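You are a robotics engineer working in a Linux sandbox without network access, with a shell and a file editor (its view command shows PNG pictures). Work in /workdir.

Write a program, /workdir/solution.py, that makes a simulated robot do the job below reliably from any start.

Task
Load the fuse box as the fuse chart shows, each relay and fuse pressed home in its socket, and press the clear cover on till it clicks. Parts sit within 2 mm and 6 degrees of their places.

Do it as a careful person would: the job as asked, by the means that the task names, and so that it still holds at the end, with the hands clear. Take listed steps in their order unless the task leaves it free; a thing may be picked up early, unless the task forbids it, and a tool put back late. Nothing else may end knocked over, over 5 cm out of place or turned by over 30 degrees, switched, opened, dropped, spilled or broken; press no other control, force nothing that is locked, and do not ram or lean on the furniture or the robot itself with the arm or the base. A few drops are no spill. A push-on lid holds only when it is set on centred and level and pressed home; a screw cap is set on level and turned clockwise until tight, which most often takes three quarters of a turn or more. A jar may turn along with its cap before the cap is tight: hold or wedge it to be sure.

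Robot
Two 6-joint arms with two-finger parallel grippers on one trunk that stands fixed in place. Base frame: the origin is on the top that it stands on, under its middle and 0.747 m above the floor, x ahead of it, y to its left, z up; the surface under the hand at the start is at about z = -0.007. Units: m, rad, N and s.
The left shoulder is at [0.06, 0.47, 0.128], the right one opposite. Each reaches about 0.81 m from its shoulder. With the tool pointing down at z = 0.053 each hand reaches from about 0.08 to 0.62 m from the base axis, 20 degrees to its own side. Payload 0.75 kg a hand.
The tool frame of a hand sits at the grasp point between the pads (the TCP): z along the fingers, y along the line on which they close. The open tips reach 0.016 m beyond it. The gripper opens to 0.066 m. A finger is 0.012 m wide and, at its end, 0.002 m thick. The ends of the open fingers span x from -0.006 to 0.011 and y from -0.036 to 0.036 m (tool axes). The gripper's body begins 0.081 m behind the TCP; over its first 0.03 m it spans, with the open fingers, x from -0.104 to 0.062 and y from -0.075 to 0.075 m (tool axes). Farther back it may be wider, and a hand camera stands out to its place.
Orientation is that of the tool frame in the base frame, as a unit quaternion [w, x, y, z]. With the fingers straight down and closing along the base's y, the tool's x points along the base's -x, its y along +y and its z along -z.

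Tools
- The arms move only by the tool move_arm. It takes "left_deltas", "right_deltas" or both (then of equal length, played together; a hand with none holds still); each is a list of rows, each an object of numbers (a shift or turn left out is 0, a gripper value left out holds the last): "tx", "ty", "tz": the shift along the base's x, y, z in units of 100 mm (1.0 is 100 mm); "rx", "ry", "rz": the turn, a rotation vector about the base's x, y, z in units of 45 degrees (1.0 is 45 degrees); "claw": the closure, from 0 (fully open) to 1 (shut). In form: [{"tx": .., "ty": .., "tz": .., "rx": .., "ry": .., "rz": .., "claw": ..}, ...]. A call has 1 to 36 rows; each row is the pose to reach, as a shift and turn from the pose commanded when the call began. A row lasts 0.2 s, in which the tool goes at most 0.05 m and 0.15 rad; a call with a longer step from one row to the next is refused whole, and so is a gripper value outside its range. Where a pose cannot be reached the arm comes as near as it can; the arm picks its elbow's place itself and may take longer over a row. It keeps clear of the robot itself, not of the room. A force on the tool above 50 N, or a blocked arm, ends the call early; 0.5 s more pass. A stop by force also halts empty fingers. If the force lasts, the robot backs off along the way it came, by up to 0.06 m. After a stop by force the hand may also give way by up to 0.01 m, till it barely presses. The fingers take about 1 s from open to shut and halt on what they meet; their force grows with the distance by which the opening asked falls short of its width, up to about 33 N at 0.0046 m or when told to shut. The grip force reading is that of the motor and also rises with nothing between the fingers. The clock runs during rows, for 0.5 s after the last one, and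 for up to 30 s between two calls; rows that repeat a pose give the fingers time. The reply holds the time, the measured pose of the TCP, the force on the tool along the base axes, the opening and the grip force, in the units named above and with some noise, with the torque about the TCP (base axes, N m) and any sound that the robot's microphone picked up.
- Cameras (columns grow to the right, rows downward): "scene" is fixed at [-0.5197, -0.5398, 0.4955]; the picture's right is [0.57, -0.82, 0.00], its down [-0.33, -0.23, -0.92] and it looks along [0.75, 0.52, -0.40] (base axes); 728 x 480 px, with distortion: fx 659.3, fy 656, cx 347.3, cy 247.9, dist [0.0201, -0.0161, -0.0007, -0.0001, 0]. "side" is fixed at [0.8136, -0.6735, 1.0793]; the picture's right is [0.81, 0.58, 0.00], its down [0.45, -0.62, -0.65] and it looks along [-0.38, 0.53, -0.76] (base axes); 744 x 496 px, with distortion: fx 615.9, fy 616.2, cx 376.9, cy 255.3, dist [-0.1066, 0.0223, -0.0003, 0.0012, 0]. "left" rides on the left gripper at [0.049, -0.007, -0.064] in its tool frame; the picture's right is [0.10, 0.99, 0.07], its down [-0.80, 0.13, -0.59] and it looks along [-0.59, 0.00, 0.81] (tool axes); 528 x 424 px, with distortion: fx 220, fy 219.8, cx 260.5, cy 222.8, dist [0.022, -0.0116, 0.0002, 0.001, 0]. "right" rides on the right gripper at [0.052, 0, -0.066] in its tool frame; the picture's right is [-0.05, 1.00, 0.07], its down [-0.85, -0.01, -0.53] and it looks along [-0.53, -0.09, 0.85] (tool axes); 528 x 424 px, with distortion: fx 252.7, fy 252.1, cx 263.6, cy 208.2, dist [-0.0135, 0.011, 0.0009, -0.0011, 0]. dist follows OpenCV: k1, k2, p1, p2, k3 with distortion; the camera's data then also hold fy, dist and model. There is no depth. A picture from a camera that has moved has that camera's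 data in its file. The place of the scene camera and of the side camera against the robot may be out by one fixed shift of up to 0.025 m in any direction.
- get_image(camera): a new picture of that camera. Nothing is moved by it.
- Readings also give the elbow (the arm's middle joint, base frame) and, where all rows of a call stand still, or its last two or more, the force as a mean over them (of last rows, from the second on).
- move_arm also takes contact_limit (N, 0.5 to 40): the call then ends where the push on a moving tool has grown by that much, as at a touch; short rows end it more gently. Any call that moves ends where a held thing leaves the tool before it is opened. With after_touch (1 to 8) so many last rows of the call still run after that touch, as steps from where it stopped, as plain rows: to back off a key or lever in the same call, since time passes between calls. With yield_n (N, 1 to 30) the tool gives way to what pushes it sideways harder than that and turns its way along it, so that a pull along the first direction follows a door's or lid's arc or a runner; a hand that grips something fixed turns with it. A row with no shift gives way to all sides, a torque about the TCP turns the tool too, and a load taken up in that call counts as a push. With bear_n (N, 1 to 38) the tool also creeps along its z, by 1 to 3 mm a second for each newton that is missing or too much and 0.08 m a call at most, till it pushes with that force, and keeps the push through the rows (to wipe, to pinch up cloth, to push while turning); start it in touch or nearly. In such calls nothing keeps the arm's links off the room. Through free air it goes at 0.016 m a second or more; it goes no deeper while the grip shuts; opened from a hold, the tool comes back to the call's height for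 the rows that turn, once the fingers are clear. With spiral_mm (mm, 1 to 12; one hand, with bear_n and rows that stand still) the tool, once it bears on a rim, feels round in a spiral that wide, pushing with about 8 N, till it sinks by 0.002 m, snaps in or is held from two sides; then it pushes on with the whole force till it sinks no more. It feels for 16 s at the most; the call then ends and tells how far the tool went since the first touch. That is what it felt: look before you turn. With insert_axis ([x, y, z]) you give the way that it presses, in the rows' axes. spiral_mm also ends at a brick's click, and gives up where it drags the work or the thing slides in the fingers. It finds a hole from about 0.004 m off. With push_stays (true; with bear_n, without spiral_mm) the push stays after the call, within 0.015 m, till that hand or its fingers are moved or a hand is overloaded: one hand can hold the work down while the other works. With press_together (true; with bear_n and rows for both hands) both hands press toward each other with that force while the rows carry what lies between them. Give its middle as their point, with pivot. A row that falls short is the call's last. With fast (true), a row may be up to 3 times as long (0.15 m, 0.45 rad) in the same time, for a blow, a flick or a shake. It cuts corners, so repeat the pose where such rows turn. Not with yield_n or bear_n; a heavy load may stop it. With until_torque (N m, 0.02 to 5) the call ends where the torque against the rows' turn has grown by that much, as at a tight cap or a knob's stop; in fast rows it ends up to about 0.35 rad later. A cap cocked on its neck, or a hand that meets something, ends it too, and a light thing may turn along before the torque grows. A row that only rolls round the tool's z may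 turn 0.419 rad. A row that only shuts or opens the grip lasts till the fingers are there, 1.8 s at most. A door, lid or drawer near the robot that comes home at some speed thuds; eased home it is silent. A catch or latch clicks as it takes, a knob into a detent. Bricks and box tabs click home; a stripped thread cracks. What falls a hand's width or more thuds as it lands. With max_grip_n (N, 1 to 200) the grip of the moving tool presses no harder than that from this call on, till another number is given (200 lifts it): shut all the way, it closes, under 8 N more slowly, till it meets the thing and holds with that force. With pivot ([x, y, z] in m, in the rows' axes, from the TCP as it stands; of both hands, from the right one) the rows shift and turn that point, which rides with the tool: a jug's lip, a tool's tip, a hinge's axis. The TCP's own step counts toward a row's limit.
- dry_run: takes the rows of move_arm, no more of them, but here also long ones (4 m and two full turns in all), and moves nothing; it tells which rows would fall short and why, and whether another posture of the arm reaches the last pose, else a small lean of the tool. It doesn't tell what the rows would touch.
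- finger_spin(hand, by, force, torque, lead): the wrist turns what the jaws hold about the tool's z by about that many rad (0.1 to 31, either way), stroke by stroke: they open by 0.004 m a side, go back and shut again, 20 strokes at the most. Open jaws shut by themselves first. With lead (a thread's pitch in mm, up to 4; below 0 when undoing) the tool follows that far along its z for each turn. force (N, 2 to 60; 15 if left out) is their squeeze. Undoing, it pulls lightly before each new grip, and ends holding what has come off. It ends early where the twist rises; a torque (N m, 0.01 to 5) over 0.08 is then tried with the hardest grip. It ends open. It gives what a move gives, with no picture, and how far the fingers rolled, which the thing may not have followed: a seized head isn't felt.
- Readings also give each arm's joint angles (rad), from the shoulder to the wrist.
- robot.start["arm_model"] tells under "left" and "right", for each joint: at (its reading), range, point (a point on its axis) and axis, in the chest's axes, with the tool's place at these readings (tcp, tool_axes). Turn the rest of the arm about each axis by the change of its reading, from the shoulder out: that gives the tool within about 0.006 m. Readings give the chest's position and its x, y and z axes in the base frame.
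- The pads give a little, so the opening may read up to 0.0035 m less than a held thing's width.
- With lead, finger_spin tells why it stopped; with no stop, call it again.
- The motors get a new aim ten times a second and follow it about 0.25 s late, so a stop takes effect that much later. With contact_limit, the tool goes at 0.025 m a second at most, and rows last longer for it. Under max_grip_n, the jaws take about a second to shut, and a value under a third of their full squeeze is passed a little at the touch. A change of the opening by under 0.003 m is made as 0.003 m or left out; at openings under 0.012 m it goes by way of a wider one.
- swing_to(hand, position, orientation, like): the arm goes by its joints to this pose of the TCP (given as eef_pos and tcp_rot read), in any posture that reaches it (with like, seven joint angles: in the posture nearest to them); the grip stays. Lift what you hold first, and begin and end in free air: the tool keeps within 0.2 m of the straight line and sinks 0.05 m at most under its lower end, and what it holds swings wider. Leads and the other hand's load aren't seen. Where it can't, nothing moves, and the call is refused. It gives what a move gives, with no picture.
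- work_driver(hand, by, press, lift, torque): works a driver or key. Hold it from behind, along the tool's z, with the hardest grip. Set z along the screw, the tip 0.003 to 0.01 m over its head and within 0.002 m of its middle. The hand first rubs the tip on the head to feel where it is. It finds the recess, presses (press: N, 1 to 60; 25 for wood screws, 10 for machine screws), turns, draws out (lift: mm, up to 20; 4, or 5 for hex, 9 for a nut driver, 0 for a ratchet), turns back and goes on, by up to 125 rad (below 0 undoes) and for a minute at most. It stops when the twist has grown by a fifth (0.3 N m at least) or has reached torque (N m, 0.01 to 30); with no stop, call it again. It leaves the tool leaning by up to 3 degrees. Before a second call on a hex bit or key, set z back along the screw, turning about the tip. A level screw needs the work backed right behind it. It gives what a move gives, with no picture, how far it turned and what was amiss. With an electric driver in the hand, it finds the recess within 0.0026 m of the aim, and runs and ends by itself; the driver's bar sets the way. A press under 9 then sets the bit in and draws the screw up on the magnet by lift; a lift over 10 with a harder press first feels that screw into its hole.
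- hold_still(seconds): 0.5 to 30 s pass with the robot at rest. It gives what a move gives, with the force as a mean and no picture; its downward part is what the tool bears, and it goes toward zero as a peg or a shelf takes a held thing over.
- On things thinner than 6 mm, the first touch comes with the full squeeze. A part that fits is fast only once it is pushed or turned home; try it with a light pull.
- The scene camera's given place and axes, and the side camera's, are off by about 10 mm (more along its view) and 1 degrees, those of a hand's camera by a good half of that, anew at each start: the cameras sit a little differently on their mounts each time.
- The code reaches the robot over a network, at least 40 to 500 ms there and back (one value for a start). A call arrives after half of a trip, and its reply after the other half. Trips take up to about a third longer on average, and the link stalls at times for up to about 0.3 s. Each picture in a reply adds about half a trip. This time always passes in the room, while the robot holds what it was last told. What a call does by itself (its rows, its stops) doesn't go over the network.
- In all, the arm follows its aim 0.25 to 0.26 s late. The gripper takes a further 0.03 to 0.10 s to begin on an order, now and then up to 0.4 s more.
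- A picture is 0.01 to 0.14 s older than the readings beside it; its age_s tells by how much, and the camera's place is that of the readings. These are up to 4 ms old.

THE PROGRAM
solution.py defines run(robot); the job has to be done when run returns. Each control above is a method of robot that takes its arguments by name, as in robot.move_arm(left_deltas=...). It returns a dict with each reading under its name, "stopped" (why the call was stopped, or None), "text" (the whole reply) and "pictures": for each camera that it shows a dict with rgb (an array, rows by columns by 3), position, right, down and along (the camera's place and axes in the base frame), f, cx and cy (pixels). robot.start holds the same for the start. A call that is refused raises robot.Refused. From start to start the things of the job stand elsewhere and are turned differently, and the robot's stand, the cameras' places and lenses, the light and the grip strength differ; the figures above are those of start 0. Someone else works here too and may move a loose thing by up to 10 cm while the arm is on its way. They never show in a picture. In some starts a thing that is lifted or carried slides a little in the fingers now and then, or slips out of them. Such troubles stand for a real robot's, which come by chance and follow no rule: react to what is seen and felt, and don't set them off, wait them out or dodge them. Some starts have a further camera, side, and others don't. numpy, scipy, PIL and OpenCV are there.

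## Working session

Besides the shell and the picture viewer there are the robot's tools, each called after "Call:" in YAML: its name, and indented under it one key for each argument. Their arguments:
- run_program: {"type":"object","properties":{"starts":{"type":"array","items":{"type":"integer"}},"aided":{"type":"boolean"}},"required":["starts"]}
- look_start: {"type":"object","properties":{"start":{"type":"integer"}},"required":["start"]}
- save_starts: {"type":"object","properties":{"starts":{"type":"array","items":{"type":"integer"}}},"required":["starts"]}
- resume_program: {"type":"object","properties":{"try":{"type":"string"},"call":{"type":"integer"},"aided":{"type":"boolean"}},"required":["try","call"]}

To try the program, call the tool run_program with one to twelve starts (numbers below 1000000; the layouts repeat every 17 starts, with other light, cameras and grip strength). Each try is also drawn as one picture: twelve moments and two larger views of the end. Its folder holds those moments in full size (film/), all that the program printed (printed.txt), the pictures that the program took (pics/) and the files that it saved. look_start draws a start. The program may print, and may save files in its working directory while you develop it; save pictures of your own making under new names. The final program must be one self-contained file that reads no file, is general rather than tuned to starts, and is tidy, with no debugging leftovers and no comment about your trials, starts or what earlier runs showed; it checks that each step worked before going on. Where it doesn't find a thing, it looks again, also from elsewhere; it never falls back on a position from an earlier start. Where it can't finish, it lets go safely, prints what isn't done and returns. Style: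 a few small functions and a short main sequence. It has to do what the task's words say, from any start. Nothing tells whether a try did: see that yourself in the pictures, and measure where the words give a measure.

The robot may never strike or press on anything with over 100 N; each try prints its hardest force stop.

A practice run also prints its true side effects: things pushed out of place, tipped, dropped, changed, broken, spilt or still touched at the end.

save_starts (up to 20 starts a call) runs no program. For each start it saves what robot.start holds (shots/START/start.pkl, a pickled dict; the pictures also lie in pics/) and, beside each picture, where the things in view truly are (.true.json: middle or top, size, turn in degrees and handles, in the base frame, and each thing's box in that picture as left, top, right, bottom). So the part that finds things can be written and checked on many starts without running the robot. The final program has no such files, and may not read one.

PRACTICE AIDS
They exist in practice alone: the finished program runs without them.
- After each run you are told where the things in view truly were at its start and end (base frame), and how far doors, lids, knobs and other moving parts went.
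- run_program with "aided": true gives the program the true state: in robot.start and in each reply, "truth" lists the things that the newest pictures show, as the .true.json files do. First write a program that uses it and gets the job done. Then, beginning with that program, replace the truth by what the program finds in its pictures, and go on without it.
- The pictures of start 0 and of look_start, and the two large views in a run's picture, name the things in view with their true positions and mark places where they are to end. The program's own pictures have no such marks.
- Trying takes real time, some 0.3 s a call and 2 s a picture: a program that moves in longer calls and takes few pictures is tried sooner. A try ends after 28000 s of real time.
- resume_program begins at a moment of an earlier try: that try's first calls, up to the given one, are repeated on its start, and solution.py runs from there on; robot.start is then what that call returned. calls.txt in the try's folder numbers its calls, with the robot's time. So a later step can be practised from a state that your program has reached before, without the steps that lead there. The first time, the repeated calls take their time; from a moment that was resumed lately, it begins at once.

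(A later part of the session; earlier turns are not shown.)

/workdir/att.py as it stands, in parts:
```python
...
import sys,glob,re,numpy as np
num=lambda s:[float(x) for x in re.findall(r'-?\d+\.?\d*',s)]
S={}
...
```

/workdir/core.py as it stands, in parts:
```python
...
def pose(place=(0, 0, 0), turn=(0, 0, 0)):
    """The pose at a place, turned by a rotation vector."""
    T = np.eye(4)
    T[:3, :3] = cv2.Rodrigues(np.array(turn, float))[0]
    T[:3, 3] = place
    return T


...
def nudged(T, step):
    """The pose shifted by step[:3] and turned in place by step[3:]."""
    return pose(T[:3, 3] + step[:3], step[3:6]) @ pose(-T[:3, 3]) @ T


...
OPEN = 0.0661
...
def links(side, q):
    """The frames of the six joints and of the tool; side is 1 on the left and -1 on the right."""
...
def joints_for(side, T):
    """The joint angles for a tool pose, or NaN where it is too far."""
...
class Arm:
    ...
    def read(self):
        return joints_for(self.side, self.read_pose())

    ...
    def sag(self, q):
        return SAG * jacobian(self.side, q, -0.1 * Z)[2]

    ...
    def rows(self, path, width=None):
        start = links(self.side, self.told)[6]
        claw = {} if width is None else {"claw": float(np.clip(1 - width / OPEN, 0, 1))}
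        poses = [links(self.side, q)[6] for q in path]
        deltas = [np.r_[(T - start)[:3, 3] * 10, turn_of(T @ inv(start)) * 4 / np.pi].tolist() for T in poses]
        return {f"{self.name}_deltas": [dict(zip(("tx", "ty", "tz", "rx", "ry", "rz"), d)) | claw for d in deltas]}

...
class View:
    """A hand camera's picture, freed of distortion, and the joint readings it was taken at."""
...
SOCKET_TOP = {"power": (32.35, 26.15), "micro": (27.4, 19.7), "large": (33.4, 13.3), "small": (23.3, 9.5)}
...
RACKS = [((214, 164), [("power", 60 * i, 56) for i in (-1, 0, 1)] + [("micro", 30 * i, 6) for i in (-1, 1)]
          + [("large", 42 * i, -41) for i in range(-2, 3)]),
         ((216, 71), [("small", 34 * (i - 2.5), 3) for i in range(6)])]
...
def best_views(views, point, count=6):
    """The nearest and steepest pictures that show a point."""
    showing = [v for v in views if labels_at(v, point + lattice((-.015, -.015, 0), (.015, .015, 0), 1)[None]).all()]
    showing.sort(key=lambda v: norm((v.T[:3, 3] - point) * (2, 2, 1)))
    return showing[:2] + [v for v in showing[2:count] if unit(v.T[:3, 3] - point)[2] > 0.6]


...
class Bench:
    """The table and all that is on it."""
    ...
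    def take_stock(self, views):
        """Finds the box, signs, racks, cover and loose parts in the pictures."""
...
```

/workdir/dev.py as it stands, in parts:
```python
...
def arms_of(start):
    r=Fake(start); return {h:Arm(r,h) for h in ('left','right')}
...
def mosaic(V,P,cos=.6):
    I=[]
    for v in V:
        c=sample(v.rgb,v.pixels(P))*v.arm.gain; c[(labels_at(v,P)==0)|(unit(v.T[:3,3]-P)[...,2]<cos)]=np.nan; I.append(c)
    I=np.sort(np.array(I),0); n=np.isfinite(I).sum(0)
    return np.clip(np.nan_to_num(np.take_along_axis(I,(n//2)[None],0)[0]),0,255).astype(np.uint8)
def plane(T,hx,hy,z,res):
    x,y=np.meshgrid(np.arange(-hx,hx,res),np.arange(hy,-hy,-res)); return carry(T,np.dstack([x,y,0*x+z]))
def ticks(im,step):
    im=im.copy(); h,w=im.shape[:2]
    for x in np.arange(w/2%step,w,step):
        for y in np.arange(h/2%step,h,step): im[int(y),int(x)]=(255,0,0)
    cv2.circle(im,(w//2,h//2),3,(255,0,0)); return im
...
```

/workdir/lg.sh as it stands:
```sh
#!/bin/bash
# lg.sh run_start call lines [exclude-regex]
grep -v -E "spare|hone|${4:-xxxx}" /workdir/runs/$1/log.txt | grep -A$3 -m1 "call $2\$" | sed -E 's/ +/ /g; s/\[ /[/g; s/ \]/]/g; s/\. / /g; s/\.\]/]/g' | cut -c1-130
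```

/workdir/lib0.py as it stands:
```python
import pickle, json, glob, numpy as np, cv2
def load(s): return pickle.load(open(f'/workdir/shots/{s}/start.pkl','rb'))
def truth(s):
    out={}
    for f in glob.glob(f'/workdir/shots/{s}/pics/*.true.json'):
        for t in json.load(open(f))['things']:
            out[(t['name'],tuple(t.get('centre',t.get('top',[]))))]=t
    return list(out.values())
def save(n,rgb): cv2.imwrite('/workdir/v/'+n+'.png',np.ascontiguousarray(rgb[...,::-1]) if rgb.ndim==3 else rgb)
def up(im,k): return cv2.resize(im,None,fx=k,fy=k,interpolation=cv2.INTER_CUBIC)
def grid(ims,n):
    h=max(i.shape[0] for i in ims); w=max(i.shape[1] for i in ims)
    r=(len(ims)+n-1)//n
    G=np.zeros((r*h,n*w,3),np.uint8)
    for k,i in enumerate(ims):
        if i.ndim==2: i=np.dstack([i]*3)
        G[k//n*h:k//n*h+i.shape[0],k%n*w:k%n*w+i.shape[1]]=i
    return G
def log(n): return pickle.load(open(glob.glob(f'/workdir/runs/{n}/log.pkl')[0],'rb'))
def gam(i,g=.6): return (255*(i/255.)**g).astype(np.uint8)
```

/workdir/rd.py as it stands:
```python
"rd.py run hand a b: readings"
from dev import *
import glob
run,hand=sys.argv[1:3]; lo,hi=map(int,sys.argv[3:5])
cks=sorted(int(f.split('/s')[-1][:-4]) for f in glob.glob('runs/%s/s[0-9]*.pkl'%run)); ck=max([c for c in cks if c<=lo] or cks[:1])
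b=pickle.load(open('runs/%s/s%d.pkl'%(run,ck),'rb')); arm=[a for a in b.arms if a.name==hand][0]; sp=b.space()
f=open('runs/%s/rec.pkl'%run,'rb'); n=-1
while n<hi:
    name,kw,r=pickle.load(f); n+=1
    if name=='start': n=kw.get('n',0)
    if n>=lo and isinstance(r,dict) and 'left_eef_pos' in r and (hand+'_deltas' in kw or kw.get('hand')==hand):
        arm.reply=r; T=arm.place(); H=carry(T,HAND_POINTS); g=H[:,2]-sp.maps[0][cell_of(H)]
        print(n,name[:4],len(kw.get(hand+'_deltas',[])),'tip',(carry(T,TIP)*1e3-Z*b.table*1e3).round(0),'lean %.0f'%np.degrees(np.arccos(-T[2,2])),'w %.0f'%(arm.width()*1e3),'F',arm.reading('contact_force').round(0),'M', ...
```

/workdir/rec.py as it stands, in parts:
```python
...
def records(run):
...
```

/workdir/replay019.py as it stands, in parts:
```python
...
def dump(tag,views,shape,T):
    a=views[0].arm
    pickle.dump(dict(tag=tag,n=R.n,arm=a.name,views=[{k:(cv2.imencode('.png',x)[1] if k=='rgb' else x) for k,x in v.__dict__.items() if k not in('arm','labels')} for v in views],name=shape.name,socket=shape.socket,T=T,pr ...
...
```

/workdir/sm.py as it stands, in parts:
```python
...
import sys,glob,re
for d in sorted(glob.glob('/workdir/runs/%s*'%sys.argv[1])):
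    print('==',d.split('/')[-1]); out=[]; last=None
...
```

View /workdir/v/p.png

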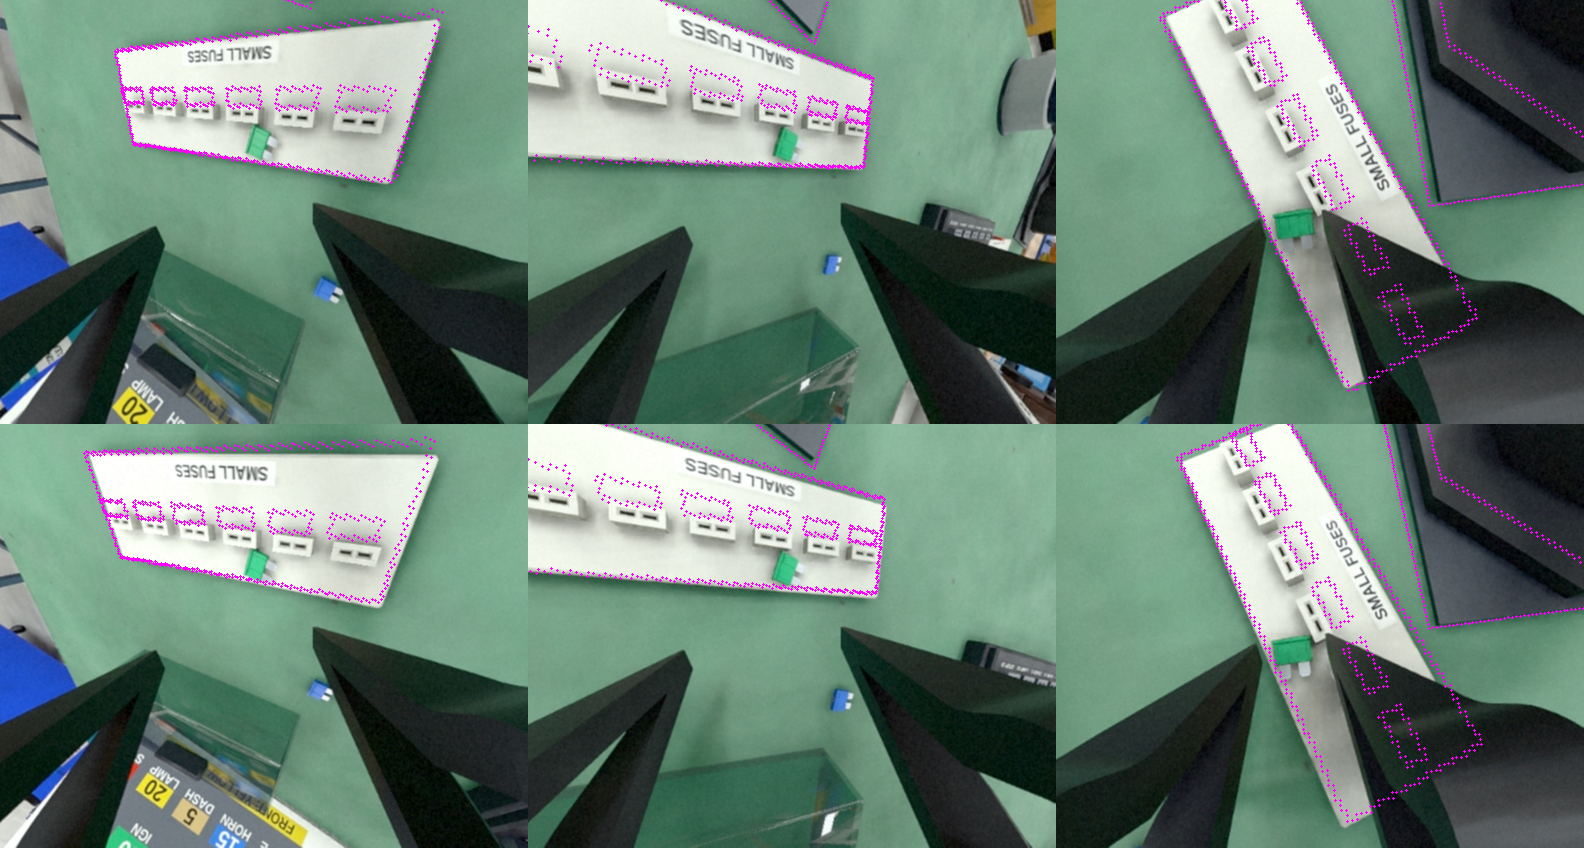

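```bash
cd /workdir && export OMP_NUM_THREADS=1 && sed -n 60,100p dev.py && ls runs | tail -30 | tr '\n' ' ' && cat > a.py <<'E'
from dev import *
import glob
ims=[]
for run in ('030_start18','030_start19','030_start20','030_start24','030_start25','030_start40'):
    b=pickle.load(open(min(glob.glob('runs/%s/s[0-9]*.pkl'%run),key=lambda s:(len(s),s)),'rb'))
    A={a.name:a for a in b.arms}; V=[]
    for n,(name,kw,r) in enumerate(records(run)):
        if n>82: break
        if name=='get_image': V.append(View(A[kw['camera']],r['pictures'][kw['camera']])); V[-1].width=OPEN
    racks=[]
    old=Bench.find_rack
    def fr(s,*a):
        racks.append(old(s,*a)); return racks[-1]
    Bench.find_rack=fr; fp=Bench.find_parts; Bench.find_parts=lambda *a:None
    b.take_stock(V); Bench.find_rack=old
    pickle.dump((b,V,racks),open('/tmp/%s.pkl'%run,'wb'))
    r=racks[1]; s=b.scale
    im=mosaic(best_views(V,r.T[:3,3],3),plane(r.T,.12*s,.045*s,.018*s,.0004*s),.4)[:224,:599]
    ims.append(ticks(im,25)); print(run,s)
save('p',grid(ims,2))
E
python a.py
```

```text
    for n,(name,kw,r) in enumerate(records(run)):
        if not isinstance(r,dict): continue
        if name=='get_image' and kw['camera'] in A: V.append(View(A[kw['camera']],r['pictures'][kw['camera']])); V[-1].n=n
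        elif 'left_eef_pos' in r:
            for a in A.values(): a.reply=r
    return V
def overlay(v,pts,u,n=(160,120),k=5,g=.7):
    n=np.array(n); im=up(cv2.getRectSubPix(lib0.gam(v.rgb,g),tuple(n.tolist()),tuple(np.clip(u,0,np.array(v.size)-1).tolist())),k)
    for P,c in zip(pts,((255,0,255),(255,255,0),(0,255,255))):
        for p in v.pixels(P): cv2.circle(im,tuple(np.int32(np.clip((p-u+n/2)*k-.5,-1e4,1e4).round()).tolist()),1,c,-1)
    return im
018_start3 019_start0 019_start10 019_start12 019_start14 019_start16 019_start7 020_start0 020_start1 021_start0 021_start9 022_start7 022_start9 023_start12 023_start9 024_start9 025_start9 026_start9 027_start9 028_start9 029_start21 029_start22 029_start23 029_start30 030_start18 030_start19 030_start20 030_start24 030_start25 030_start40 030_start18 0.9380239596608217
030_start19 0.9425886619805836
030_start20 0.9378653506308573
030_start24 0.9784315870162578
030_start25 1.0767655146169428
030_start40 0.9908448586922158
```

View /workdir/v/p.png

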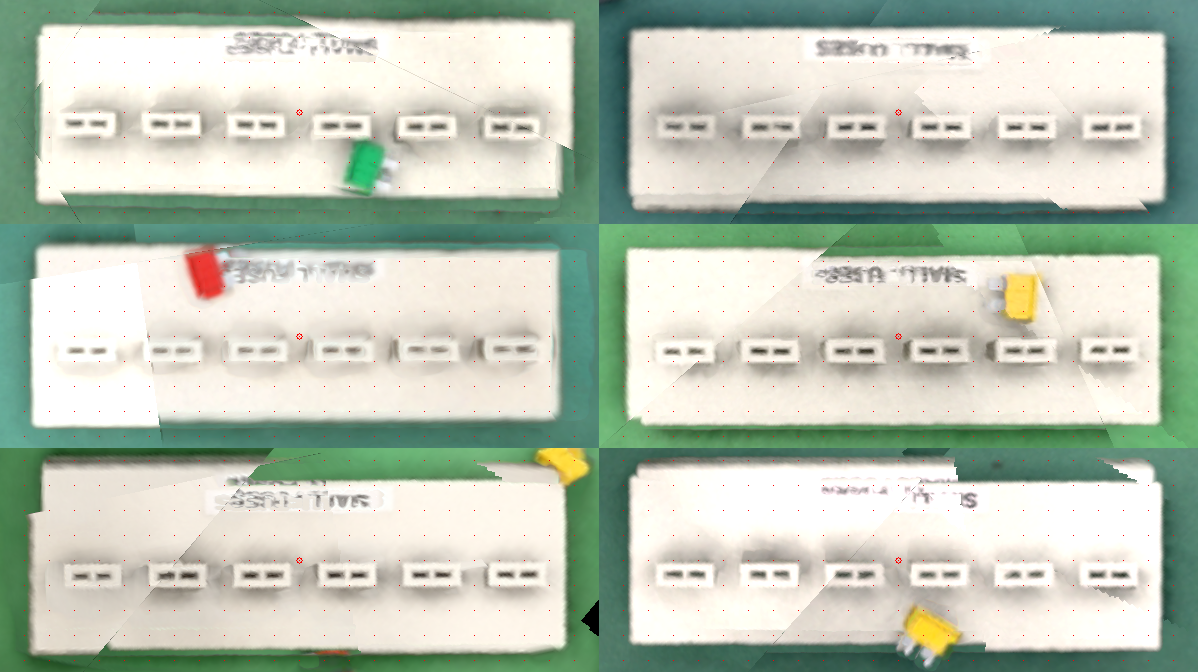

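```bash
cd /workdir && export OMP_NUM_THREADS=1 && cat > a.py <<'E'
from dev import *
ims=[]
for run in ('030_start18','030_start19','030_start20','030_start24','030_start25','030_start40'):
    b,V,racks=pickle.load(open('/tmp/%s.pkl'%run,'rb'))
    r=racks[0]; s=b.scale
    im=mosaic(best_views(V,r.T[:3,3],3),plane(r.T,.125*s,.1*s,.023*s,.0005*s),.4)[:399,:499].copy()
    for kind,x,y in RACKS[0][1]:
        w,h=SOCKET_TOP[kind]
        cv2.rectangle(im,(int(250+2*x-w),int(200-2*y-h)),(int(250+2*x+w),int(200-2*y+h)),(255,0,255))
    ims.append(im)
save('p',grid(ims,3))
E
python a.py
```

```text
(no output)
```

View /workdir/v/p.png

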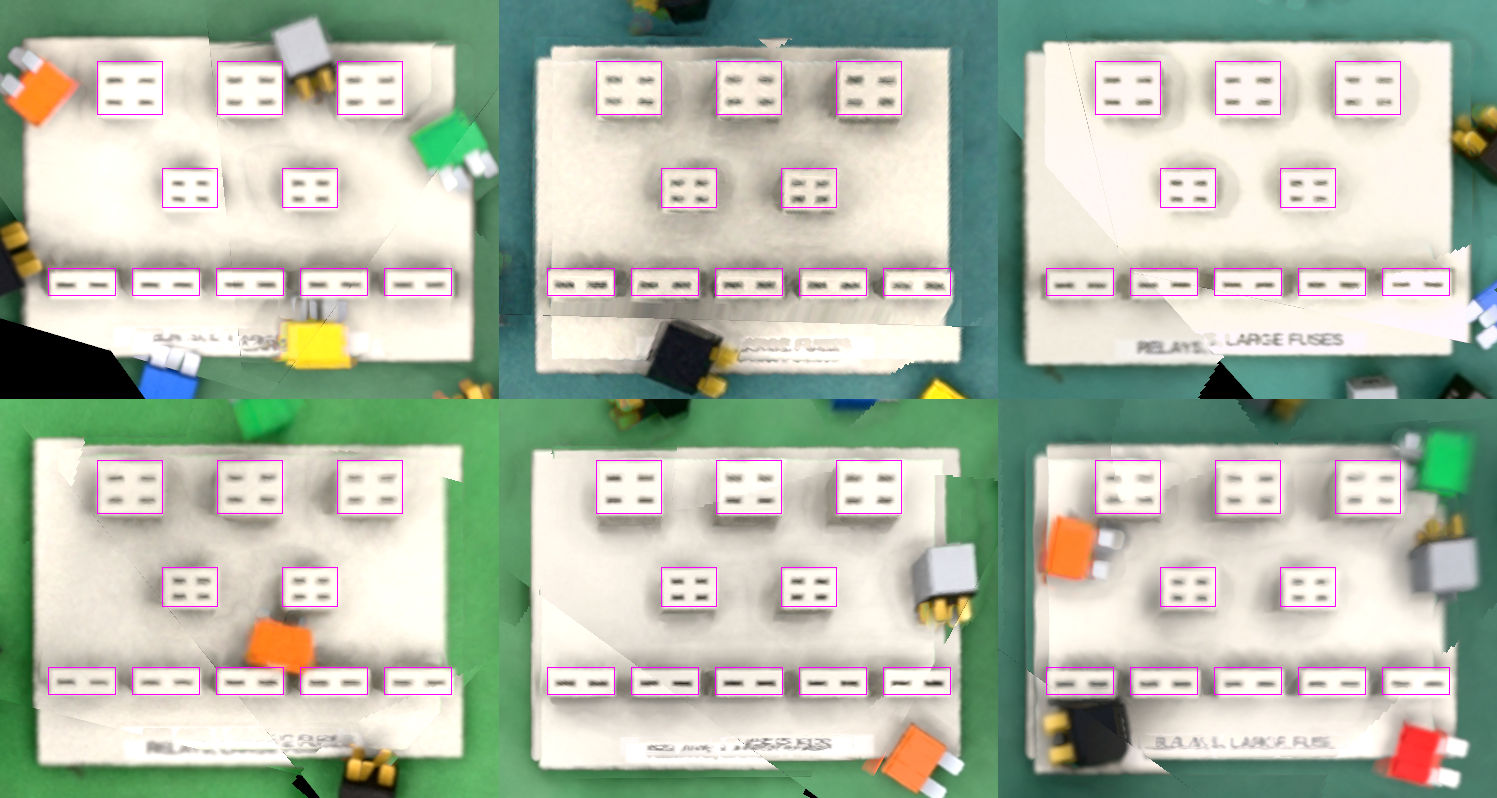

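```bash
cd /workdir && export OMP_NUM_THREADS=1 && cat runs/030_start20/printed.txt | head -5; ./lg.sh 030_start20 82 24 "dry|examine"; echo; ./lg.sh 030_start20 673 75 "dry|examine|push 11"
```

```text
calibration rms 0.26 21
roll [-0.2 -0.  -0.2] 3.1
roll [ 0.7 -0.1 -0.6] 2.1
A step failed: the red small fuse did not go into its place
A step failed: the blue small fuse is no longer held as it was
black power relay 123.0 call 82
 grip left axis 0 cost 2.34 -0.4 lean 5.01 B 11.0
 hover 0.72 0.66 [0.3 0.3 -0.5] [0.4 0.7 -1.1]
 down [-1 0.3 -0.2] [1.4 0.3 3]
 width -1.06 24.6
 hold 0.92 0.0 | true [-2 0 -2] tilt 90/90
 hold 0.89 0.0 | true [-1 -1 0] tilt 15/14
 meet [220.4 49.6 118.4] 0.25 2.92 94.64
 both 0.39 [-0.1 -0.5 -0.1] 0.27 [-0.3 0 0] | true [0 0 0] tilt 15/14
 down [-0.2 0.9 0.5] [-0.3 0.8 3.1]
 width -1.03 24.4
 taken 0.65 [-0.1 -0 -0.5] 0.02
 hold 0.77 0.0 | true [-2 -1 0] tilt 1/0
 box [-0 0.1 -0.7] 0.16 0.53 259
 hold 0.93 0.0 | true [-2 0 0] tilt 1/0
 box [-0 -0.1 -0.8] 0.03 0.5 493
 over [1.2 -1.1 5.5] [-0.4 -0.7 -0] | box [0 0 1]
 push 11 [0.1 0.3 0.2] [-4.6 -5.2 4.2]
 push 20 [0.3 1.3 -4] [-3.9 -4.1 13.7]
 push 28 [-0.1 0.8 -4.2] [3.4 7.3 13.6]
 push 35 [0.5 -0.6 -19.5] [3.7 7.9 21.5]
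 push 41 [-0 -1.4 -19.1] [5 7.3 23]
 push 47 [0.3 -1.1 -19] [-4.7 -8.7 35.4]
 STOP stopped in row 15 (right hand): the force on the tool passed its limit at 51 N (the readings are from after the stop); the c
 hold 0.08 -0.5 | true [0 -1 15] tilt 3/0

red small fuse 1217.8 call 673
 tones [17, 18, 46, 59]
 grip right axis 0 cost 3.9 -0.36 lean 25.0 B 7.0
 hover 0.56 0.87 [0.5 1.2 0.2] [-0.4 -0.7 -1.2]
 down [0.4 0 1.2] [-0.4 -0.5 15.6]
 width -1.21 23.9
 hold 0.9 0.0 | none
 hold 0.77 -0.25 | none
 meet [319.4 99.6 168.9] 0.25 2.82 115.27
 both 0.52 [0.3 1 -0.4] 0.83 [0.2 0 -0.2] | none
 down [0.6 -1 -0.1] [4.3 -7.5 1.6]
 width -0.88 24.0
 taken 0.53 [-0.5 0 -4.3] 0.54
 hold 0.82 0.0 | none
 box [-0.7 -0.3 0.7] 0.09 0.62 197
 hold 0.77 0.0 | none
 box [0.1 -0.2 0.9] -0.08 0.59 320
 over [3.7 0.2 1.3] [0.5 -1.3 0.1] | box [0 0 -1]
 push 20 [1.2 -6.3 -3.2] [-0.3 0.3 14.9]
 push 28 [0.4 -2 -14.9] [-0.2 -2.7 18.7]
 push 35 [0.2 -2 -14.8] [2 -2.6 39.5]
 push 41 [0.5 -3.3 -14.7] [-4.3 12.6 36.2]
 push 47 [0.6 -3.7 -14.8] [0.6 0.1 43.6]
 push 47 [0.6 -3.7 -14.8] [0.6 0.1 43.6] 
 hold 0.31 -1.75 SLID | none
 rides 0.74 0.98
 hold 0.79 0.0 | none
 box [-0.2 0.2 0.3] 0.06 0.6 124
 over [3.5 0.3 1.8] [0.5 -1.3 -0] | box [0 0 0]
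 push 20 [-0.2 -4.3 -10.6] [-0.8 -0.7 12]
 push 28 [0.1 -5.2 -10.4] [-0.4 3 29.3]
 push 35 [0.4 -5.6 -10.4] [-2 -0.9 32.6]
 push 41 [0.2 -5.4 -10.4] [-2.1 1.9 37.2]
 push 47 [0.3 -5.5 -10.3] [-3.8 6.8 39.3]
 push 47 [0.3 -5.5 -10.3] [-3.8 6.8 39.3] 
 hold 0.69 0.0 | none
 box [0.3 -0.4 0.8] -0.19 0.69 102
 rim [8.7 0.5 -3.6] | none | box [0 0 -1]
 rides 0.74 0.98
 hold 0.7 0.0 | none
 box [-0.1 0.5 0.4] 0.2 0.66 122
 over [6.3 0.2 1.7] [0.2 -1.6 0.2] | box [1 0 0]
 push 20 [1.4 -4.5 -10.4] [-0.8 2 9.1]
 push 28 [1.2 -4.4 -10.4] [2.7 -7.1 30.8]
 push 35 [1.5 -5.3 -10.4] [-0.1 -2.4 31.8]
 push 41 [1.5 -5.5 -10.3] [0.3 -0.6 36.7]
 push 47 [2 -6.8 -10.6] [2 -5.2 43.7]
 push 47 [2 -6.8 -10.6] [2 -5.2 43.7] 
 hold 0.42 0.25 | none
 box [-0 -0.3 0.5] 0.1 0.68 120
 rim [11.6 2.9 -4.1] | none | box [0 0 0]
 rides 0.7 0.98
 hold 0.7 0.0 | none
 box [0.1 -0 0.2] -0.07 0.6 123
 over [2.9 1.1 1.6] [0.6 -1.7 0.2] | box [0 0 0]
 push 20 [-0.8 -3.7 -10.3] [-1.4 -0.5 8.5]
 push 28 [-1 -3.5 -10.3] [-1.3 -1.3 31.2]
 push 35 [-0.6 -4.3 -10.3] [-2.5 2.5 33.1]
 push 41 [0.5 -5.5 -10.1] [-1.5 2.3 36.1]
 push 47 [1 -6.9 -10.3] [-0.1 -5.3 39.8]
 push 47 [1 -6.9 -10.3] [-0.1 -5.3 39.8] 
 hold 0.49 0.0 | none
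 box [0.2 -0.1 0.8] -0.16 0.64 104
 rim [8.7 1.2 -4.1] | none | box [0 0 -1]
 rides 0.69 0.99
 hold 0.7 0.0 | none
 box [-0.2 0.3 0.5] 0.15 0.57 125
 over [5.4 2.3 2] [0.5 -2 0.2] | box [0 0 0]
 push 20 [1.5 -3 -10.6] [0 -0.8 8.2]
 push 28 [1.4 -3 -10.7] [1.2 -3.1 29.9]
 push 35 [1.5 -4.1 -10.6] [-0.6 5.1 31.5]
 push 41 [1.6 -4.2 -10.5] [-0.2 2.2 35.7]
 push 47 [1.8 -5 -10.7] [1.2 -0.4 37.9]
 push 47 [2 -6.1 -10.6] [2.5 0.2 45.5] 
 hold 0.51 0.0 | none
 box [-0.4 -0.8 1.1] -0.26 0.65 113
```

```bash
cd /workdir && export OMP_NUM_THREADS=1 && grep -A75 -m1 "call 673$" runs/030_start20/log.txt | tail -42 | cut -c1-100; python rd.py 030_start20 left 722 748 q
```

```text
  hold 0.82 0.0  | none
  box [-0.7 -0.3  0.7] 0.09 0.62 197
  hold 0.77 0.0  | none
  box [ 0.1 -0.2  0.9] -0.08 0.59 320
    hone [ 2.2 -3.  -2.8] [ 0.9 -6.1  0.6]
    hone [ 1.4 -3.7 -0.9] [ 1.9 -4.1 -0.3]
    hone [ 0.5 -4.  -0.8] [-0.5  3.3  0.6]
    hone [-0.5 -3.6 -1.7] [-3.2  5.2  1.3]
    hone [ 1.2 -3.1 -2.6] [-1.2  3.3  0.4]
    hone [ 0.5 -2.3 -2.6] [-1.2  0.7  0. ]
    hone [ 1.3 -2.3 -2.6] [-1.   4.9  0.3]
    hone [ 0.5 -3.3 -2.8] [ 2.2 -2.5  0.7]
    hone [ 0.2 -2.6 -2.8] [-0.3 -0.2  0.8]
  over [3.7 0.2 1.3] [ 0.5 -1.3  0.1] | box [ 0  0 -1]
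  push 11 [ 1.3 -5.5 -0.4] [ 0.9 -3.5  6.9]
  push 20 [ 1.2 -6.3 -3.2] [-0.3  0.3 14.9]
  push 28 [  0.4  -2.  -14.9] [-0.2 -2.7 18.7]
  push 35 [  0.2  -2.  -14.8] [ 2.  -2.6 39.5]
  push 41 [  0.5  -3.3 -14.7] [-4.3 12.6 36.2]
  push 47 [  0.6  -3.7 -14.8] [ 0.6  0.1 43.6]
  push 47 [  0.6  -3.7 -14.8] [ 0.6  0.1 43.6] 
  hold 0.31 -1.75 SLID | none
  rides 0.74 0.98
  hold 0.79 0.0  | none
  box [-0.2  0.2  0.3] 0.06 0.6 124
    hone [-0.8 -3.  -0.2] [-3.2  5.9  1.1]
    hone [ 1.3 -1.7 -4. ] [-2.6  6.4 -0.1]
    hone [ 1.5 -1.9 -2.7] [ 1.5 -3.7 -1.1]
    hone [-1.1 -3.2 -2.8] [ 0.  -1.3 -0.4]
    hone [ 0.3 -3.5 -3.1] [ 0.1 -1.1 -1.2]
    hone [ 0.4 -1.3 -2.8] [-2.8  8.1  0.4]
    hone [ 1.1 -2.3 -2.9] [-1.2  7.2 -0.6]
    hone [ 0.7 -2.  -2.5] [-3.   9.   0.6]
    hone [ 0.3 -2.5 -2.3] [-1.9  8.5  0.5]
  over [3.5 0.3 1.8] [ 0.5 -1.3 -0. ] | box [0 0 0]
  push 11 [ 1.2 -4.2 -2.7] [ 1.1 -0.9  3.3]
  push 20 [ -0.2  -4.3 -10.6] [-0.8 -0.7 12. ]
  push 28 [  0.1  -5.2 -10.4] [-0.4  3.  29.3]
  push 35 [  0.4  -5.6 -10.4] [-2.  -0.9 32.6]
  push 41 [  0.2  -5.4 -10.4] [-2.1  1.9 37.2]
  push 47 [  0.3  -5.5 -10.3] [-3.8  6.8 39.3]
  push 47 [  0.3  -5.5 -10.3] [-3.8  6.8 39.3] 
722 move 3 tip [319.  98. 182.] lean 15 w 17 F [ 4. -8.  2.] M [ 0.   0.  -0.1] gap 228 [247. 164. 243.]   [-0.99  0.15  1.54  0.07  1.2  -1.63]
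723 move 1 tip [320. 100. 182.] lean 14 w 4 F [ 3. -6. -0.] M [-0.  -0.1 -0.1] gap 228 [247. 165. 243.]   [-0.99  0.15  1.54  0.07  1.2  -1.63]
730 move 9 tip [238.   9.  82.] lean 0 w 4 F [-3.  8. -1.] M [ 0.   0.1 -0.1] gap 106 [313.  11. 164.]   [-1.24  0.52  1.29  0.08  1.33 -2.92]
732 move 4 tip [239.   8.  54.] lean 1 w 4 F [ 0. -0.  3.] M [0.1 0.  0.1] gap 78 [315.  11. 136.]   [-1.24  0.55  1.33  0.07  1.25 -2.92]
734 move 4 tip [243.   5.  54.] lean 2 w 4 F [ 1. -6.  1.] M [0.1 0.1 0.2] gap 77 [317.  26. 135.]   [-1.23  0.55  1.33  0.07  1.23 -2.9 ]
735 move 3 tip [243.   4.  55.] lean 2 w 4 F [ 2. -4. -0.] M [-0.1 -0.1 -0.1] gap 79 [316.  26. 137.]   [-1.23  0.55  1.33  0.07  1.23 -2.9 ]
736 move 3 tip [242.   4.  55.] lean 2 w 4 F [-0.  3.  1.] M [-0.1  0.1 -0.1] gap 80 [315.  26. 138.]   [-1.24  0.55  1.33  0.07  1.23 -2.91]
737 move 3 tip [241.   4.  55.] lean 2 w 4 F [-3.  5.  1.] M [-0.1 -0.1  0.1] gap 78 [314.  26. 136.]   [-1.23  0.55  1.33  0.06  1.23 -2.91]
738 move 3 tip [242.   5.  54.] lean 2 w 4 F [-1.  3.  0.] M [-0.1  0.   0.1] gap 78 [316.  26. 136.]   [-1.23  0.55  1.33  0.07  1.23 -2.91]
739 move 3 tip [242.   6.  54.] lean 2 w 4 F [-1.  1.  0.] M [-0.1 -0.1  0.1] gap 77 [316.  27. 135.]   [-1.23  0.55  1.34  0.06  1.23 -2.9 ]
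740 move 3 tip [242.   6.  54.] lean 1 w 4 F [-1.  5.  0.] M [-0.1  0.  -0.1] gap 78 [316.  27. 136.]   [-1.23  0.55  1.33  0.07  1.23 -2.91]
741 move 3 tip [242.   5.  54.] lean 2 w 4 F [ 2. -2.  1.] M [-0.2  0.   0. ] gap 77 [315.  26. 135.]   [-1.23  0.55  1.34  0.07  1.23 -2.91]
742 move 3 tip [241.   6.  53.] lean 1 w 4 F [-0. -0.  1.] M [-0.  -0.1  0. ] gap 78 [315.  26. 135.]   [-1.24  0.55  1.33  0.07  1.23 -2.91]
743 move 3 tip [242.   3.  52.] lean 2 w 4 F [ 1. -4.  7.] M [0.2 0.  0. ] gap 76 [316.  25. 134.]   [-1.23  0.55  1.33  0.07  1.22 -2.91]
744 move 5 tip [242.   2.  49.] lean 2 w 4 F [-0.  0. 15.] M [-0.1  0.2  0.1] gap 73 [316.  24. 131.]   [-1.23  0.56  1.34  0.06  1.21 -2.91]
745 move 7 tip [241.   7.  37.] lean 1 w 4 F [-0. -3. 19.] M [-0.3  0.   0.2] gap 61 [316.  27. 119.]   [-1.23  0.57  1.35  0.06  1.2  -2.9 ]
746 move 8 tip [241.   7.  37.] lean 1 w 4 F [ 2. -3. 40.] M [0.1 0.2 0. ] gap 62 [317.  11. 119.]   [-1.23  0.57  1.36  0.06  1.19 -2.91]
747 move 11 tip [241.   5.  38.] lean 2 w 4 F [-4. 13. 36.] M [-0.1  0.1  0.2] gap 61 [315.  26. 119.]   [-1.23  0.57  1.36  0.07  1.19 -2.91]
748 move 12 tip [242.   5.  38.] lean 2 w 4 F [ 1.  0. 44.] M [0.2 0.2 0.1] gap 61 [315.  26. 119.]   [-1.23  0.57  1.36  0.06  1.19 -2.91]
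```

```bash
cd /workdir && export OMP_NUM_THREADS=1 && cat > lag2.py <<'E'
"lag2.py run hand [a b]: command minus reading minus sag (mrad), medians per 60 calls or each call"
from dev import *
run,hand=sys.argv[1:3]; rows=[]
for n,(name,kw,r) in enumerate(records(run)):
    if name=='start': a=arms_of(r)[hand]; T=links(a.side,a.told)[6]
    if name=='swing_to' and kw['hand']==hand: T=pose(kw['position'],Rotation.from_quat(np.roll(kw['orientation'],-1)).as_rotvec()); print(n,'swing',type(r).__name__)
    if name=='move_arm' and hand+'_deltas' in kw and isinstance(r,dict):
        d=kw[hand+'_deltas'][-1]; T=nudged(T,np.r_[[d[k]/10 for k in('tx','ty','tz')],[d[k]*np.pi/4 for k in ('rx','ry','rz')]])
        a.reply=r; rows.append((n,*((joints_for(a.side,T)-a.read()-a.sag(a.read()))*1e3)))
        if len(sys.argv)>3 and int(sys.argv[3])<=n<=int(sys.argv[4]): print(np.int32(rows[-1]),a.read().round(2),len(kw[hand+'_deltas']),r['text'].split('\n')[0][:150])
R=np.array(rows)
if len(sys.argv)==3:
  for k in range(0,int(R[-1,0]),70):
    m=(R[:,0]>=k)&(R[:,0]<k+70)
    if m.any(): print(k,np.median(R[m,1:],0).round(),R[m,1:].std(0).round())
E
python lag2.py 030_start20 left
```

```text
1 swing dict
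0 [-2.  6.  5. -0. -1. -6.] [ 4. 11.  8.  2.  4.  7.]
70 [-2.  6.  7.  0. -0. -3.] [4. 9. 7. 3. 3. 7.]
140 [1. 4. 1. 4. 8. 0.] [ 7. 22. 21. 10. 15.  9.]
210 [  9. -17.   9.  -3.  -5.  11.] [ 7. 18. 11. 13.  7. 17.]
280 [  2. -15.  -2.  20.   6. -18.] [ 6. 13.  9. 17. 11. 19.]
350 [  1. -10.   3.   8.   1. -11.] [ 6.  9. 11. 12. 10. 15.]
420 [ 14. -16.  -9. -42.  14.  60.] [ 6. 12.  9. 27. 12. 33.]
490 [10. -6. -7. -4. 18. 12.] [ 4. 18. 13. 15. 19. 19.]
560 [  9. -16.  -2.   2.  -3.   4.] [ 9. 11. 14. 20. 13. 27.]
630 [ -3. -15.  -8.  33.  15. -28.] [ 6. 10.  6.  9. 10. 10.]
700 [ -1.  10. -19.   3.  31.   2.] [ 6. 31. 19.  8. 10.  8.]
770 [  1.  14. -20.   2.  34.   5.] [ 4. 34. 22.  3.  5.  4.]
840 [  7.   5. -12.  -1.  24.   7.] [ 6. 30. 21. 13. 17. 13.]
910 [ 7. -1. -3. -9.  6.  8.] [ 8. 17. 19. 13. 19. 11.]
980 [ 11. -12. -12. -35.  16.  44.] [ 3. 16. 12. 17. 15. 20.]
1050 [ -0.  -9.  -3.  22.  17. -15.] [ 8. 15. 11. 22. 17. 20.]
1120 [ -1.  13. -12.  18.  22. -10.] [ 6. 13. 13. 11.  9. 10.]
1190 [  6.  11. -20.   5.  38.   2.] [ 4. 38. 27.  6. 14.  5.]
1260 [  3.  10. -13.   6.  38.   1.] [ 5. 41. 30.  5. 20.  6.]
1330 [  7.  12. -17.   2.  38.   3.] [ 5. 38. 26. 11. 21.  9.]
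1400 [  3.  13. -23.   3.  40.   2.] [ 4. 39. 29.  4. 18.  4.]
1470 [ 4. -6. -1.  5.  2.  4.] [ 6. 38. 20. 15. 30. 18.]
1540 [ -1. -10.   0.  -6.  -6.   2.] [2. 3. 3. 1. 4. 9.]
1610 [  3. -23.  15.   3. -12.  -0.] [ 4. 10. 14.  3. 11.  6.]
```

```bash
cd /workdir && export OMP_NUM_THREADS=1 && grep -n "^tan small" runs/030_start20/log.txt; grep -m1 STOP runs/030_start20/log.txt;  C=$(grep "^tan small" runs/030_start20/log.txt | sed -n 2p | awk '{print $NF}'); ./lg.sh 030_start20 $C 100 "dry|push 11" | tail -72
```

```text
1009:tan small fuse 2346.0 call 1309
1171:tan small fuse 2689.0 call 1483
1224:tan small fuse 2811.7 call 1552
1235:tan small fuse 2840.6 call 1567
1253:tan small fuse 2909.5 call 1604
1260:tan small fuse 2961.5 call 1642
  STOP stopped in row 15 (right hand): the force on the tool passed its limit at 51 N (the readings are from after the stop); the commanded pose is now the measured one []
 push 28 [0.1 -0.5 -6.5] [-1.1 -2.8 30.4]
 push 35 [0.1 -0.3 -6.5] [-3.5 -9.8 34.6]
 push 41 [0.3 -0.6 -6.4] [1.3 1.9 48.5]
 push 41 [0.3 -0.6 -6.4] [1.3 1.9 48.5] 
 hold 0.58 0.0 | true [-7 1 7] tilt 1/0
 box [-0.1 0.5 0] 0.05 0.47 196
 rim [0.2 -0 -0.6] | true [-7 1 0] tilt 1/0 | box [2 1 0]
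tan small fuse 2811.7 call 1552
 press right 0.0
 push 20 [0.3 -0.6 -2.2] [0 -1.3 23.7]
 push 28 [0.8 -0.8 -2.2] [0.5 -1 32.3]
 push 35 [1.1 -0.5 -2] [-2.2 -8 35]
 push 41 [1.2 -0.8 -2.1] [1.8 -1.7 45.7]
 push 41 [1.2 -0.8 -2.1] [1.8 -1.7 45.7] 
 box [1.2 -0.6 0.4] -0.1 0.45 2187
 seat tan small fuse 0.24 [0.6 -0.8 3.5] [-1 -2.4 -1.1] | true [-7 0 4] tilt 3/0
tan small fuse 2840.6 call 1567
 examine 0.51 [-2.1 7.7 4.3] [-13.8 8.7 98.7] z 43.35
 examine 0.44 [-2.8 7.8 4.3] [-6.9 15.5 98.5] z 43.28
 examine 0.53 [-2.4 8.6 4.1] [0.9 9.8 99.5] z 43.18
 grip right axis 0 cost -0.1 -0.07 lean 15.65 B 11.0
 hover 0.62 0.63 [-0.4 0.1 -0.4] [-0.3 -0.1 -1.2]
 down [-1.6 -0.4 -0.3] [-4.8 -7.2 0]
 width -1.11 24.1
 rides 0.56 0.29
 rides 0.71 0.55
 rides 0.71 0.48
 rides 0.77 0.7
 STOP stopped in row 7 (right hand): the held thing left the tool; the commanded pose is now the measured one []
 TROUBLE the right arm stopped: stopped in row 7 (right hand): the held thing left the tool; the commanded pose is now the measure
tan small fuse 2909.5 call 1604
 again
 box [-0.3 -1.6 0.5] -1.17 0.64 1730
settle 0.53 [2.6 -2.3 0.2]
settle 0.74 [-0.9 -1.4 0.2]
settle 0.52 [1.7 0.8 -0.8]
tan small fuse 2961.5 call 1642
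 examine 0.49 [-0.6 0.7 -1.8] [-1.9 4.2 99.9] z 42.42
 examine 0.56 [-1.1 0.9 -1.3] [-2.4 6.5 99.8] z 42.98
 examine 0.55 [-0.3 0.9 -2.2] [-0.8 1.7 100] z 42.11
 grip right axis 0 cost -2.24 0.07 lean 10.97 A 11.0
 hover 0.58 0.7 [0.1 0.8 -0.5] [-0.8 -0.8 -1.6]
 down [-0 0.2 -0.7] [-0.5 0.4 2.8]
 width -1.11 24.2
 rides 0.48 0.62
 hold 0.17 7.75 SLID | true [-1 1 12] tilt 27/1
 TROUBLE the tan small fuse is no longer held as it was
yellow small fuse 3004.7 call 1663
 TROUBLE no place to set the tan small fuse down
yellow small fuse 3004.7 call 1663
 TROUBLE no place to set the tan small fuse down
yellow small fuse 3004.7 call 1663
 TROUBLE no place to set the tan small fuse down
yellow small fuse 3004.7 call 1663
 TROUBLE no place to set the tan small fuse down
yellow small fuse 3004.7 call 1663
 TROUBLE no place to set the tan small fuse down
yellow small fuse 3004.7 call 1663
 TROUBLE no place to set the tan small fuse down
red small fuse 3004.7 call 1663
 TROUBLE no place to set the tan small fuse down
red small fuse 3004.7 call 1663
 TROUBLE no place to set the tan small fuse down
red small fuse 3004.7 call 1663
 TROUBLE no place to set the tan small fuse down
red small fuse 3004.7 call 1663
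 TROUBLE no place to set the tan small fuse down
red small fuse 3004.7 call 1663
 TROUBLE no place to set the tan small fuse down
red small fuse 3004.7 call 1663
 TROUBLE no place to set the tan small fuse down
 TROUBLE no place to set the tan small fuse down
```

```bash
cd /workdir && cat > pu.py <<'E'
"pu.py run...: pushes (depth:force) per attempt that did not click at once"
import sys,re,glob
for d in sorted(g for r in sys.argv[1].split(',') for g in glob.glob('runs/%s*'%r)):
    print('==',d); cur=[]; name=''
    L=open(d+'/log.txt').read().split('\n')
    for i,l in enumerate(L):
        if not l.startswith(' ') and 'call' in l: name=l[:3]+l.split()[1][:3]+'@'+l.split()[-1]
        if l.startswith('  width'): gf=l.split()[-1]
        if l.startswith('  hold'): tr=re.sub(' +',' ',l.split('|')[-1])
        if l.startswith('  over'): how='o'+re.sub(' +',' ',l[7:].split(']')[0])+']'+tr
        if l.startswith('  press'): how='P'
        if l.startswith('  push'):
            v=[float(x) for x in re.findall(r'-?\d+\.?\d*',l)]; cur.append('%.0f:%.0f'%(-v[3],v[6])); snap='snap' in l
        elif cur:
            if not snap or len(sys.argv)>2: print(name,gf,how,' '.join(cur[:-1]),'SNAP'*snap,'|',re.sub(' +',' ',l)[:44] if not snap else '')
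            cur=[]
E
python pu.py 030_start20 all | head -24; python pu.py 029,030_start1,030_start24,030_start25,030_start40
```

```text
== runs/030_start20
blapow@82 24.4 o[ 1.2 -1.1 5.5] true [-2 0 0] tilt 1/0 -0:4 4:14 4:14 20:22 19:23  |  STOP stopped in row 15 (right hand): the fo
gremic@148 24.4 P 3:5 4:16 6:28 9:40 SNAP | 
gremic@148 24.6 o[-1. 0.8 4.2] true [-1 0 0] tilt 1/0 -1:6 7:14 7:19 22:21 21:27 21:41  |  hold 0.54 -7.5 SLID | true [ 6 0 12] tilt 2
blapow@212 24.6 P 3:7 3:8 9:21 SNAP | 
blapow@212 24.0 o[0.1 1.1 3.3] true [-1 1 0] tilt 1/1 -1:5 1:18 16:16 15:36 15:45  |  hold 0.22 -8.0 SLID | true [-6 0 7] tilt 1/
gremic@270 24.0 P 4:2 5:16 10:24 SNAP | 
gremic@270 24.2 o[-0.5 -0.2 4.8] true [-1 1 0] tilt 0/0 -1:7 1:19 16:16 20:36 20:43  |  hold 0.37 -7.5 SLID | true [-6 1 12] tilt 2
blapow@330 24.2 P 4:2 4:8 7:20 10:29 SNAP | 
blapow@330 24.1 o[-0.5 0.2 4.1] true [0 1 1] tilt 1/0 2:6 6:16 15:19 15:36 15:46  |  hold 0.23 -6.25 SLID | true [0 1 3] tilt 0/
oralar@400 24.1 P 4:3 4:8 6:23 10:34 SNAP | 
yellar@464 24.3 o[-0.9 0.6 4.4] true [0 0 0] tilt 1/1 -0:4 -0:19 21:11 SNAP | 
blular@519 24.2 o[-0. 0.1 3.9] true [0 0 1] tilt 0/0 2:3 11:10 SNAP | 
grelar@574 24.5 o[-0.4 0.6 4. ] true [-1 0 1] tilt 1/0 1:5 10:11 SNAP | 
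redlar@619 24.1 o[-0. 0.3 5.9] true [-1 0 0] tilt 0/0 2:3 9:10 16:24 SNAP | 
redsma@673 23.7 o[-0.2 0.8 3.1] true [0 1 0] tilt 0/0 3:3 11:9 SNAP | 
redsma@673 24.0 o[3.7 0.2 1.3] none 0:7 3:15 15:19 15:40 15:36 15:44  |  hold 0.31 -1.75 SLID | none
redsma@673 24.0 o[3.5 0.3 1.8] none 3:3 11:12 10:29 10:33 10:37 10:39  |  hold 0.69 0.0 | none
redsma@673 24.0 o[6.3 0.2 1.7] none 3:3 10:9 10:31 10:32 10:37 11:44  |  hold 0.42 0.25 | none
redsma@673 24.0 o[2.9 1.1 1.6] none 2:3 10:8 10:31 10:33 10:36 10:40  |  hold 0.49 0.0 | none
redsma@673 24.0 o[5.4 2.3 2. ] none 2:3 11:8 11:30 11:32 10:36 11:38  |  hold 0.51 0.0 | none
redsma@673 24.0 o[ 2.6 -0.1 0.9] none 2:3 10:9 10:33 10:35 10:39 10:39  |  hold 0.39 0.0 | none
gresma@912 24.4 o[0.7 0.1 1.7] none 4:7 SNAP | 
gresma@912 23.9 o[ 0.3 -0.7 3.3] true [-2 3 3] tilt 13/0 4:2 11:7 14:24 18:34 18:41  |  hold 0.54 -3.75 SLID | true [-2 -1 12] tilt
== runs/029_start21
== runs/029_start22
redsma@878 32.9 o[ 0.7 -0.1 2.3] none 1:5 3:14 3:13 4:26  |  hold 0.67 -0.25 | none
== runs/029_start23
blapow@82 32.8 o[-0.6 -1.1 0.7] true [0 0 0] tilt 1/1 2:3 4:5 7:21 15:30  |  hold 0.66 -5.0 SLID | true [ 1 0 -2] tilt 1
blular@559 32.9 o[0.3 0.7 2.7] true [ 2 1 -2] tilt 1/1 -1:5 -1:18 1:24  |  hold 0.83 -1.25 SLID | true [ 2 0 -2] tilt 
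redlar@734 32.6 o[0.4 2.3 4.2] true [0 2 1] tilt 0/0 1:4 1:15 3:24 19:23  |  hold 0.57 -4.25 SLID | true [-1 1 0] tilt 2
== runs/029_start30
gremic@134 27.3 o[-1. -2.4 4.2] true [ 0 1 -3] tilt 2/1 -2:9 -2:21 -2:22  |  hold 0.84 0.0 | true [ 0 0 -3] tilt 1/0
gremic@272 27.9 o[-0.1 -1. 4.6] true [ 1 0 -3] tilt 1/0 -2:10 -2:19 -2:32  |  hold 0.88 0.0 | true [ 1 0 -2] tilt 0/1
== runs/030_start18
== runs/030_start19
yellar@413 27.1 o[-0.8 0.4 2.6] true [ 0 -1 -2] tilt 0/0 -1:2 -1:17 -1:25  |  hold 0.9 0.0 | true [-1 1 -2] tilt 0/0
gresma@678 26.4 o[1.1 0.6 4.3] true [0 1 0] tilt 1/0 -1:9 -0:22 -0:30  |  hold 0.51 -0.25 | true [ 0 1 -1] tilt 1/1
gresma@678 26.4 o[0.4 0.3 3.5] true [3 1 0] tilt 1/0 0:8 0:21 0:29 2:35 3:42  |  hold 0.64 2.25 SLID | true [6 0 3] tilt 0/0
gresma@678 26.4 o[1.6 0.5 3.1] true [9 1 3] tilt 1/0 3:1 4:18 4:29 4:37 6:37  |  STOP stopped in row 11 (left hand): the for
gresma@678 26.4 o[0. 0.4 3.5] true [15 0 13] tilt 18/0 7:1 15:9 16:29 16:37 16:46  |  hold 0.65 1.25 SLID | true [16 1 14] tilt 2
gresma@678 26.4 o[0.5 1.1 5.8] true [16 1 14] tilt 20/0 5:2 14:0 15:26 15:35 15:46  |  hold 0.39 0.5 | true [16 0 14] tilt 21/1
tansma@890 26.8 o[-0.7 0.5 2.2] true [0 3 0] tilt 0/1 -1:7 -1:19 -0:27  |  hold 0.96 0.25 | true [ 0 3 -1] tilt 0/1
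tansma@890 26.8 o[-0.3 -0.2 1. ] true [ 0 3 -1] tilt 1/1 -1:9 -1:20 -0:28  |  hold 0.93 0.25 | true [ 0 3 -1] tilt 0/1
tansma@890 26.8 o[-1.9 0.3 2.4] true [0 3 0] tilt 1/1 -1:6 -1:16 -0:26  |  hold 0.97 0.0 | true [ 0 3 -1] tilt 0/1
tansma@890 26.8 o[ 0.4 -0.3 4. ] true [ 0 3 -1] tilt 1/1 -1:7 -0:20 0:27 15:27 15:45  |  hold 0.81 -6.0 SLID | true [-1 -2 10] tilt 
tansma@890 26.8 o[ 0.2 -1.8 3.3] true [0 3 9] tilt 9/0 6:2 11:14 11:30 11:38 11:45  |  hold 0.85 -7.0 SLID | true [ 0 -4 11] tilt 
== runs/030_start24
redsma@626 22.5 o[ 1.2 -0.6 4.1] none 1:5 1:22 1:34 1:38 1:44  |  hold 0.65 -0.25 | none
yelsma@973 22.7 o[-0.5 -0.5 4.7] true [-2 0 0] tilt 1/1 1:5 1:20 1:24 1:30 1:37 1:40  |  hold 0.55 0.0 | true [-2 0 0] tilt 1/1
== runs/030_start25
blapow@82 33.5 o[-0.5 -0.2 3.9] true [ 1 0 -1] tilt 2/0 -1:3 -0:16 -1:24  |  hold 0.9 0.0 | true [ 2 1 -1] tilt 1/1
== runs/030_start40
blusma@785 32.4 o[-0.3 0.7 4.8] true [0 0 0] tilt 1/0 0:6 2:17 3:28 10:29 12:39 12:48  |  hold 0.58 -0.5 | true [ 0 -1 8] tilt 11/0
redsma@953 33.0 o[0.6 0.2 4.7] true [ 2 0 -2] tilt 1/0 -2:5 -2:9 -2:20  |  hold 0.87 0.0 | true [ 2 0 -2] tilt 1/0
redsma@953 33.0 o[0.4 0.2 4.2] true [ 2 0 -2] tilt 1/0 -2:9 -1:17 0:25  |  hold 0.74 -0.25 | true [ 2 0 -1] tilt 0/0
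```

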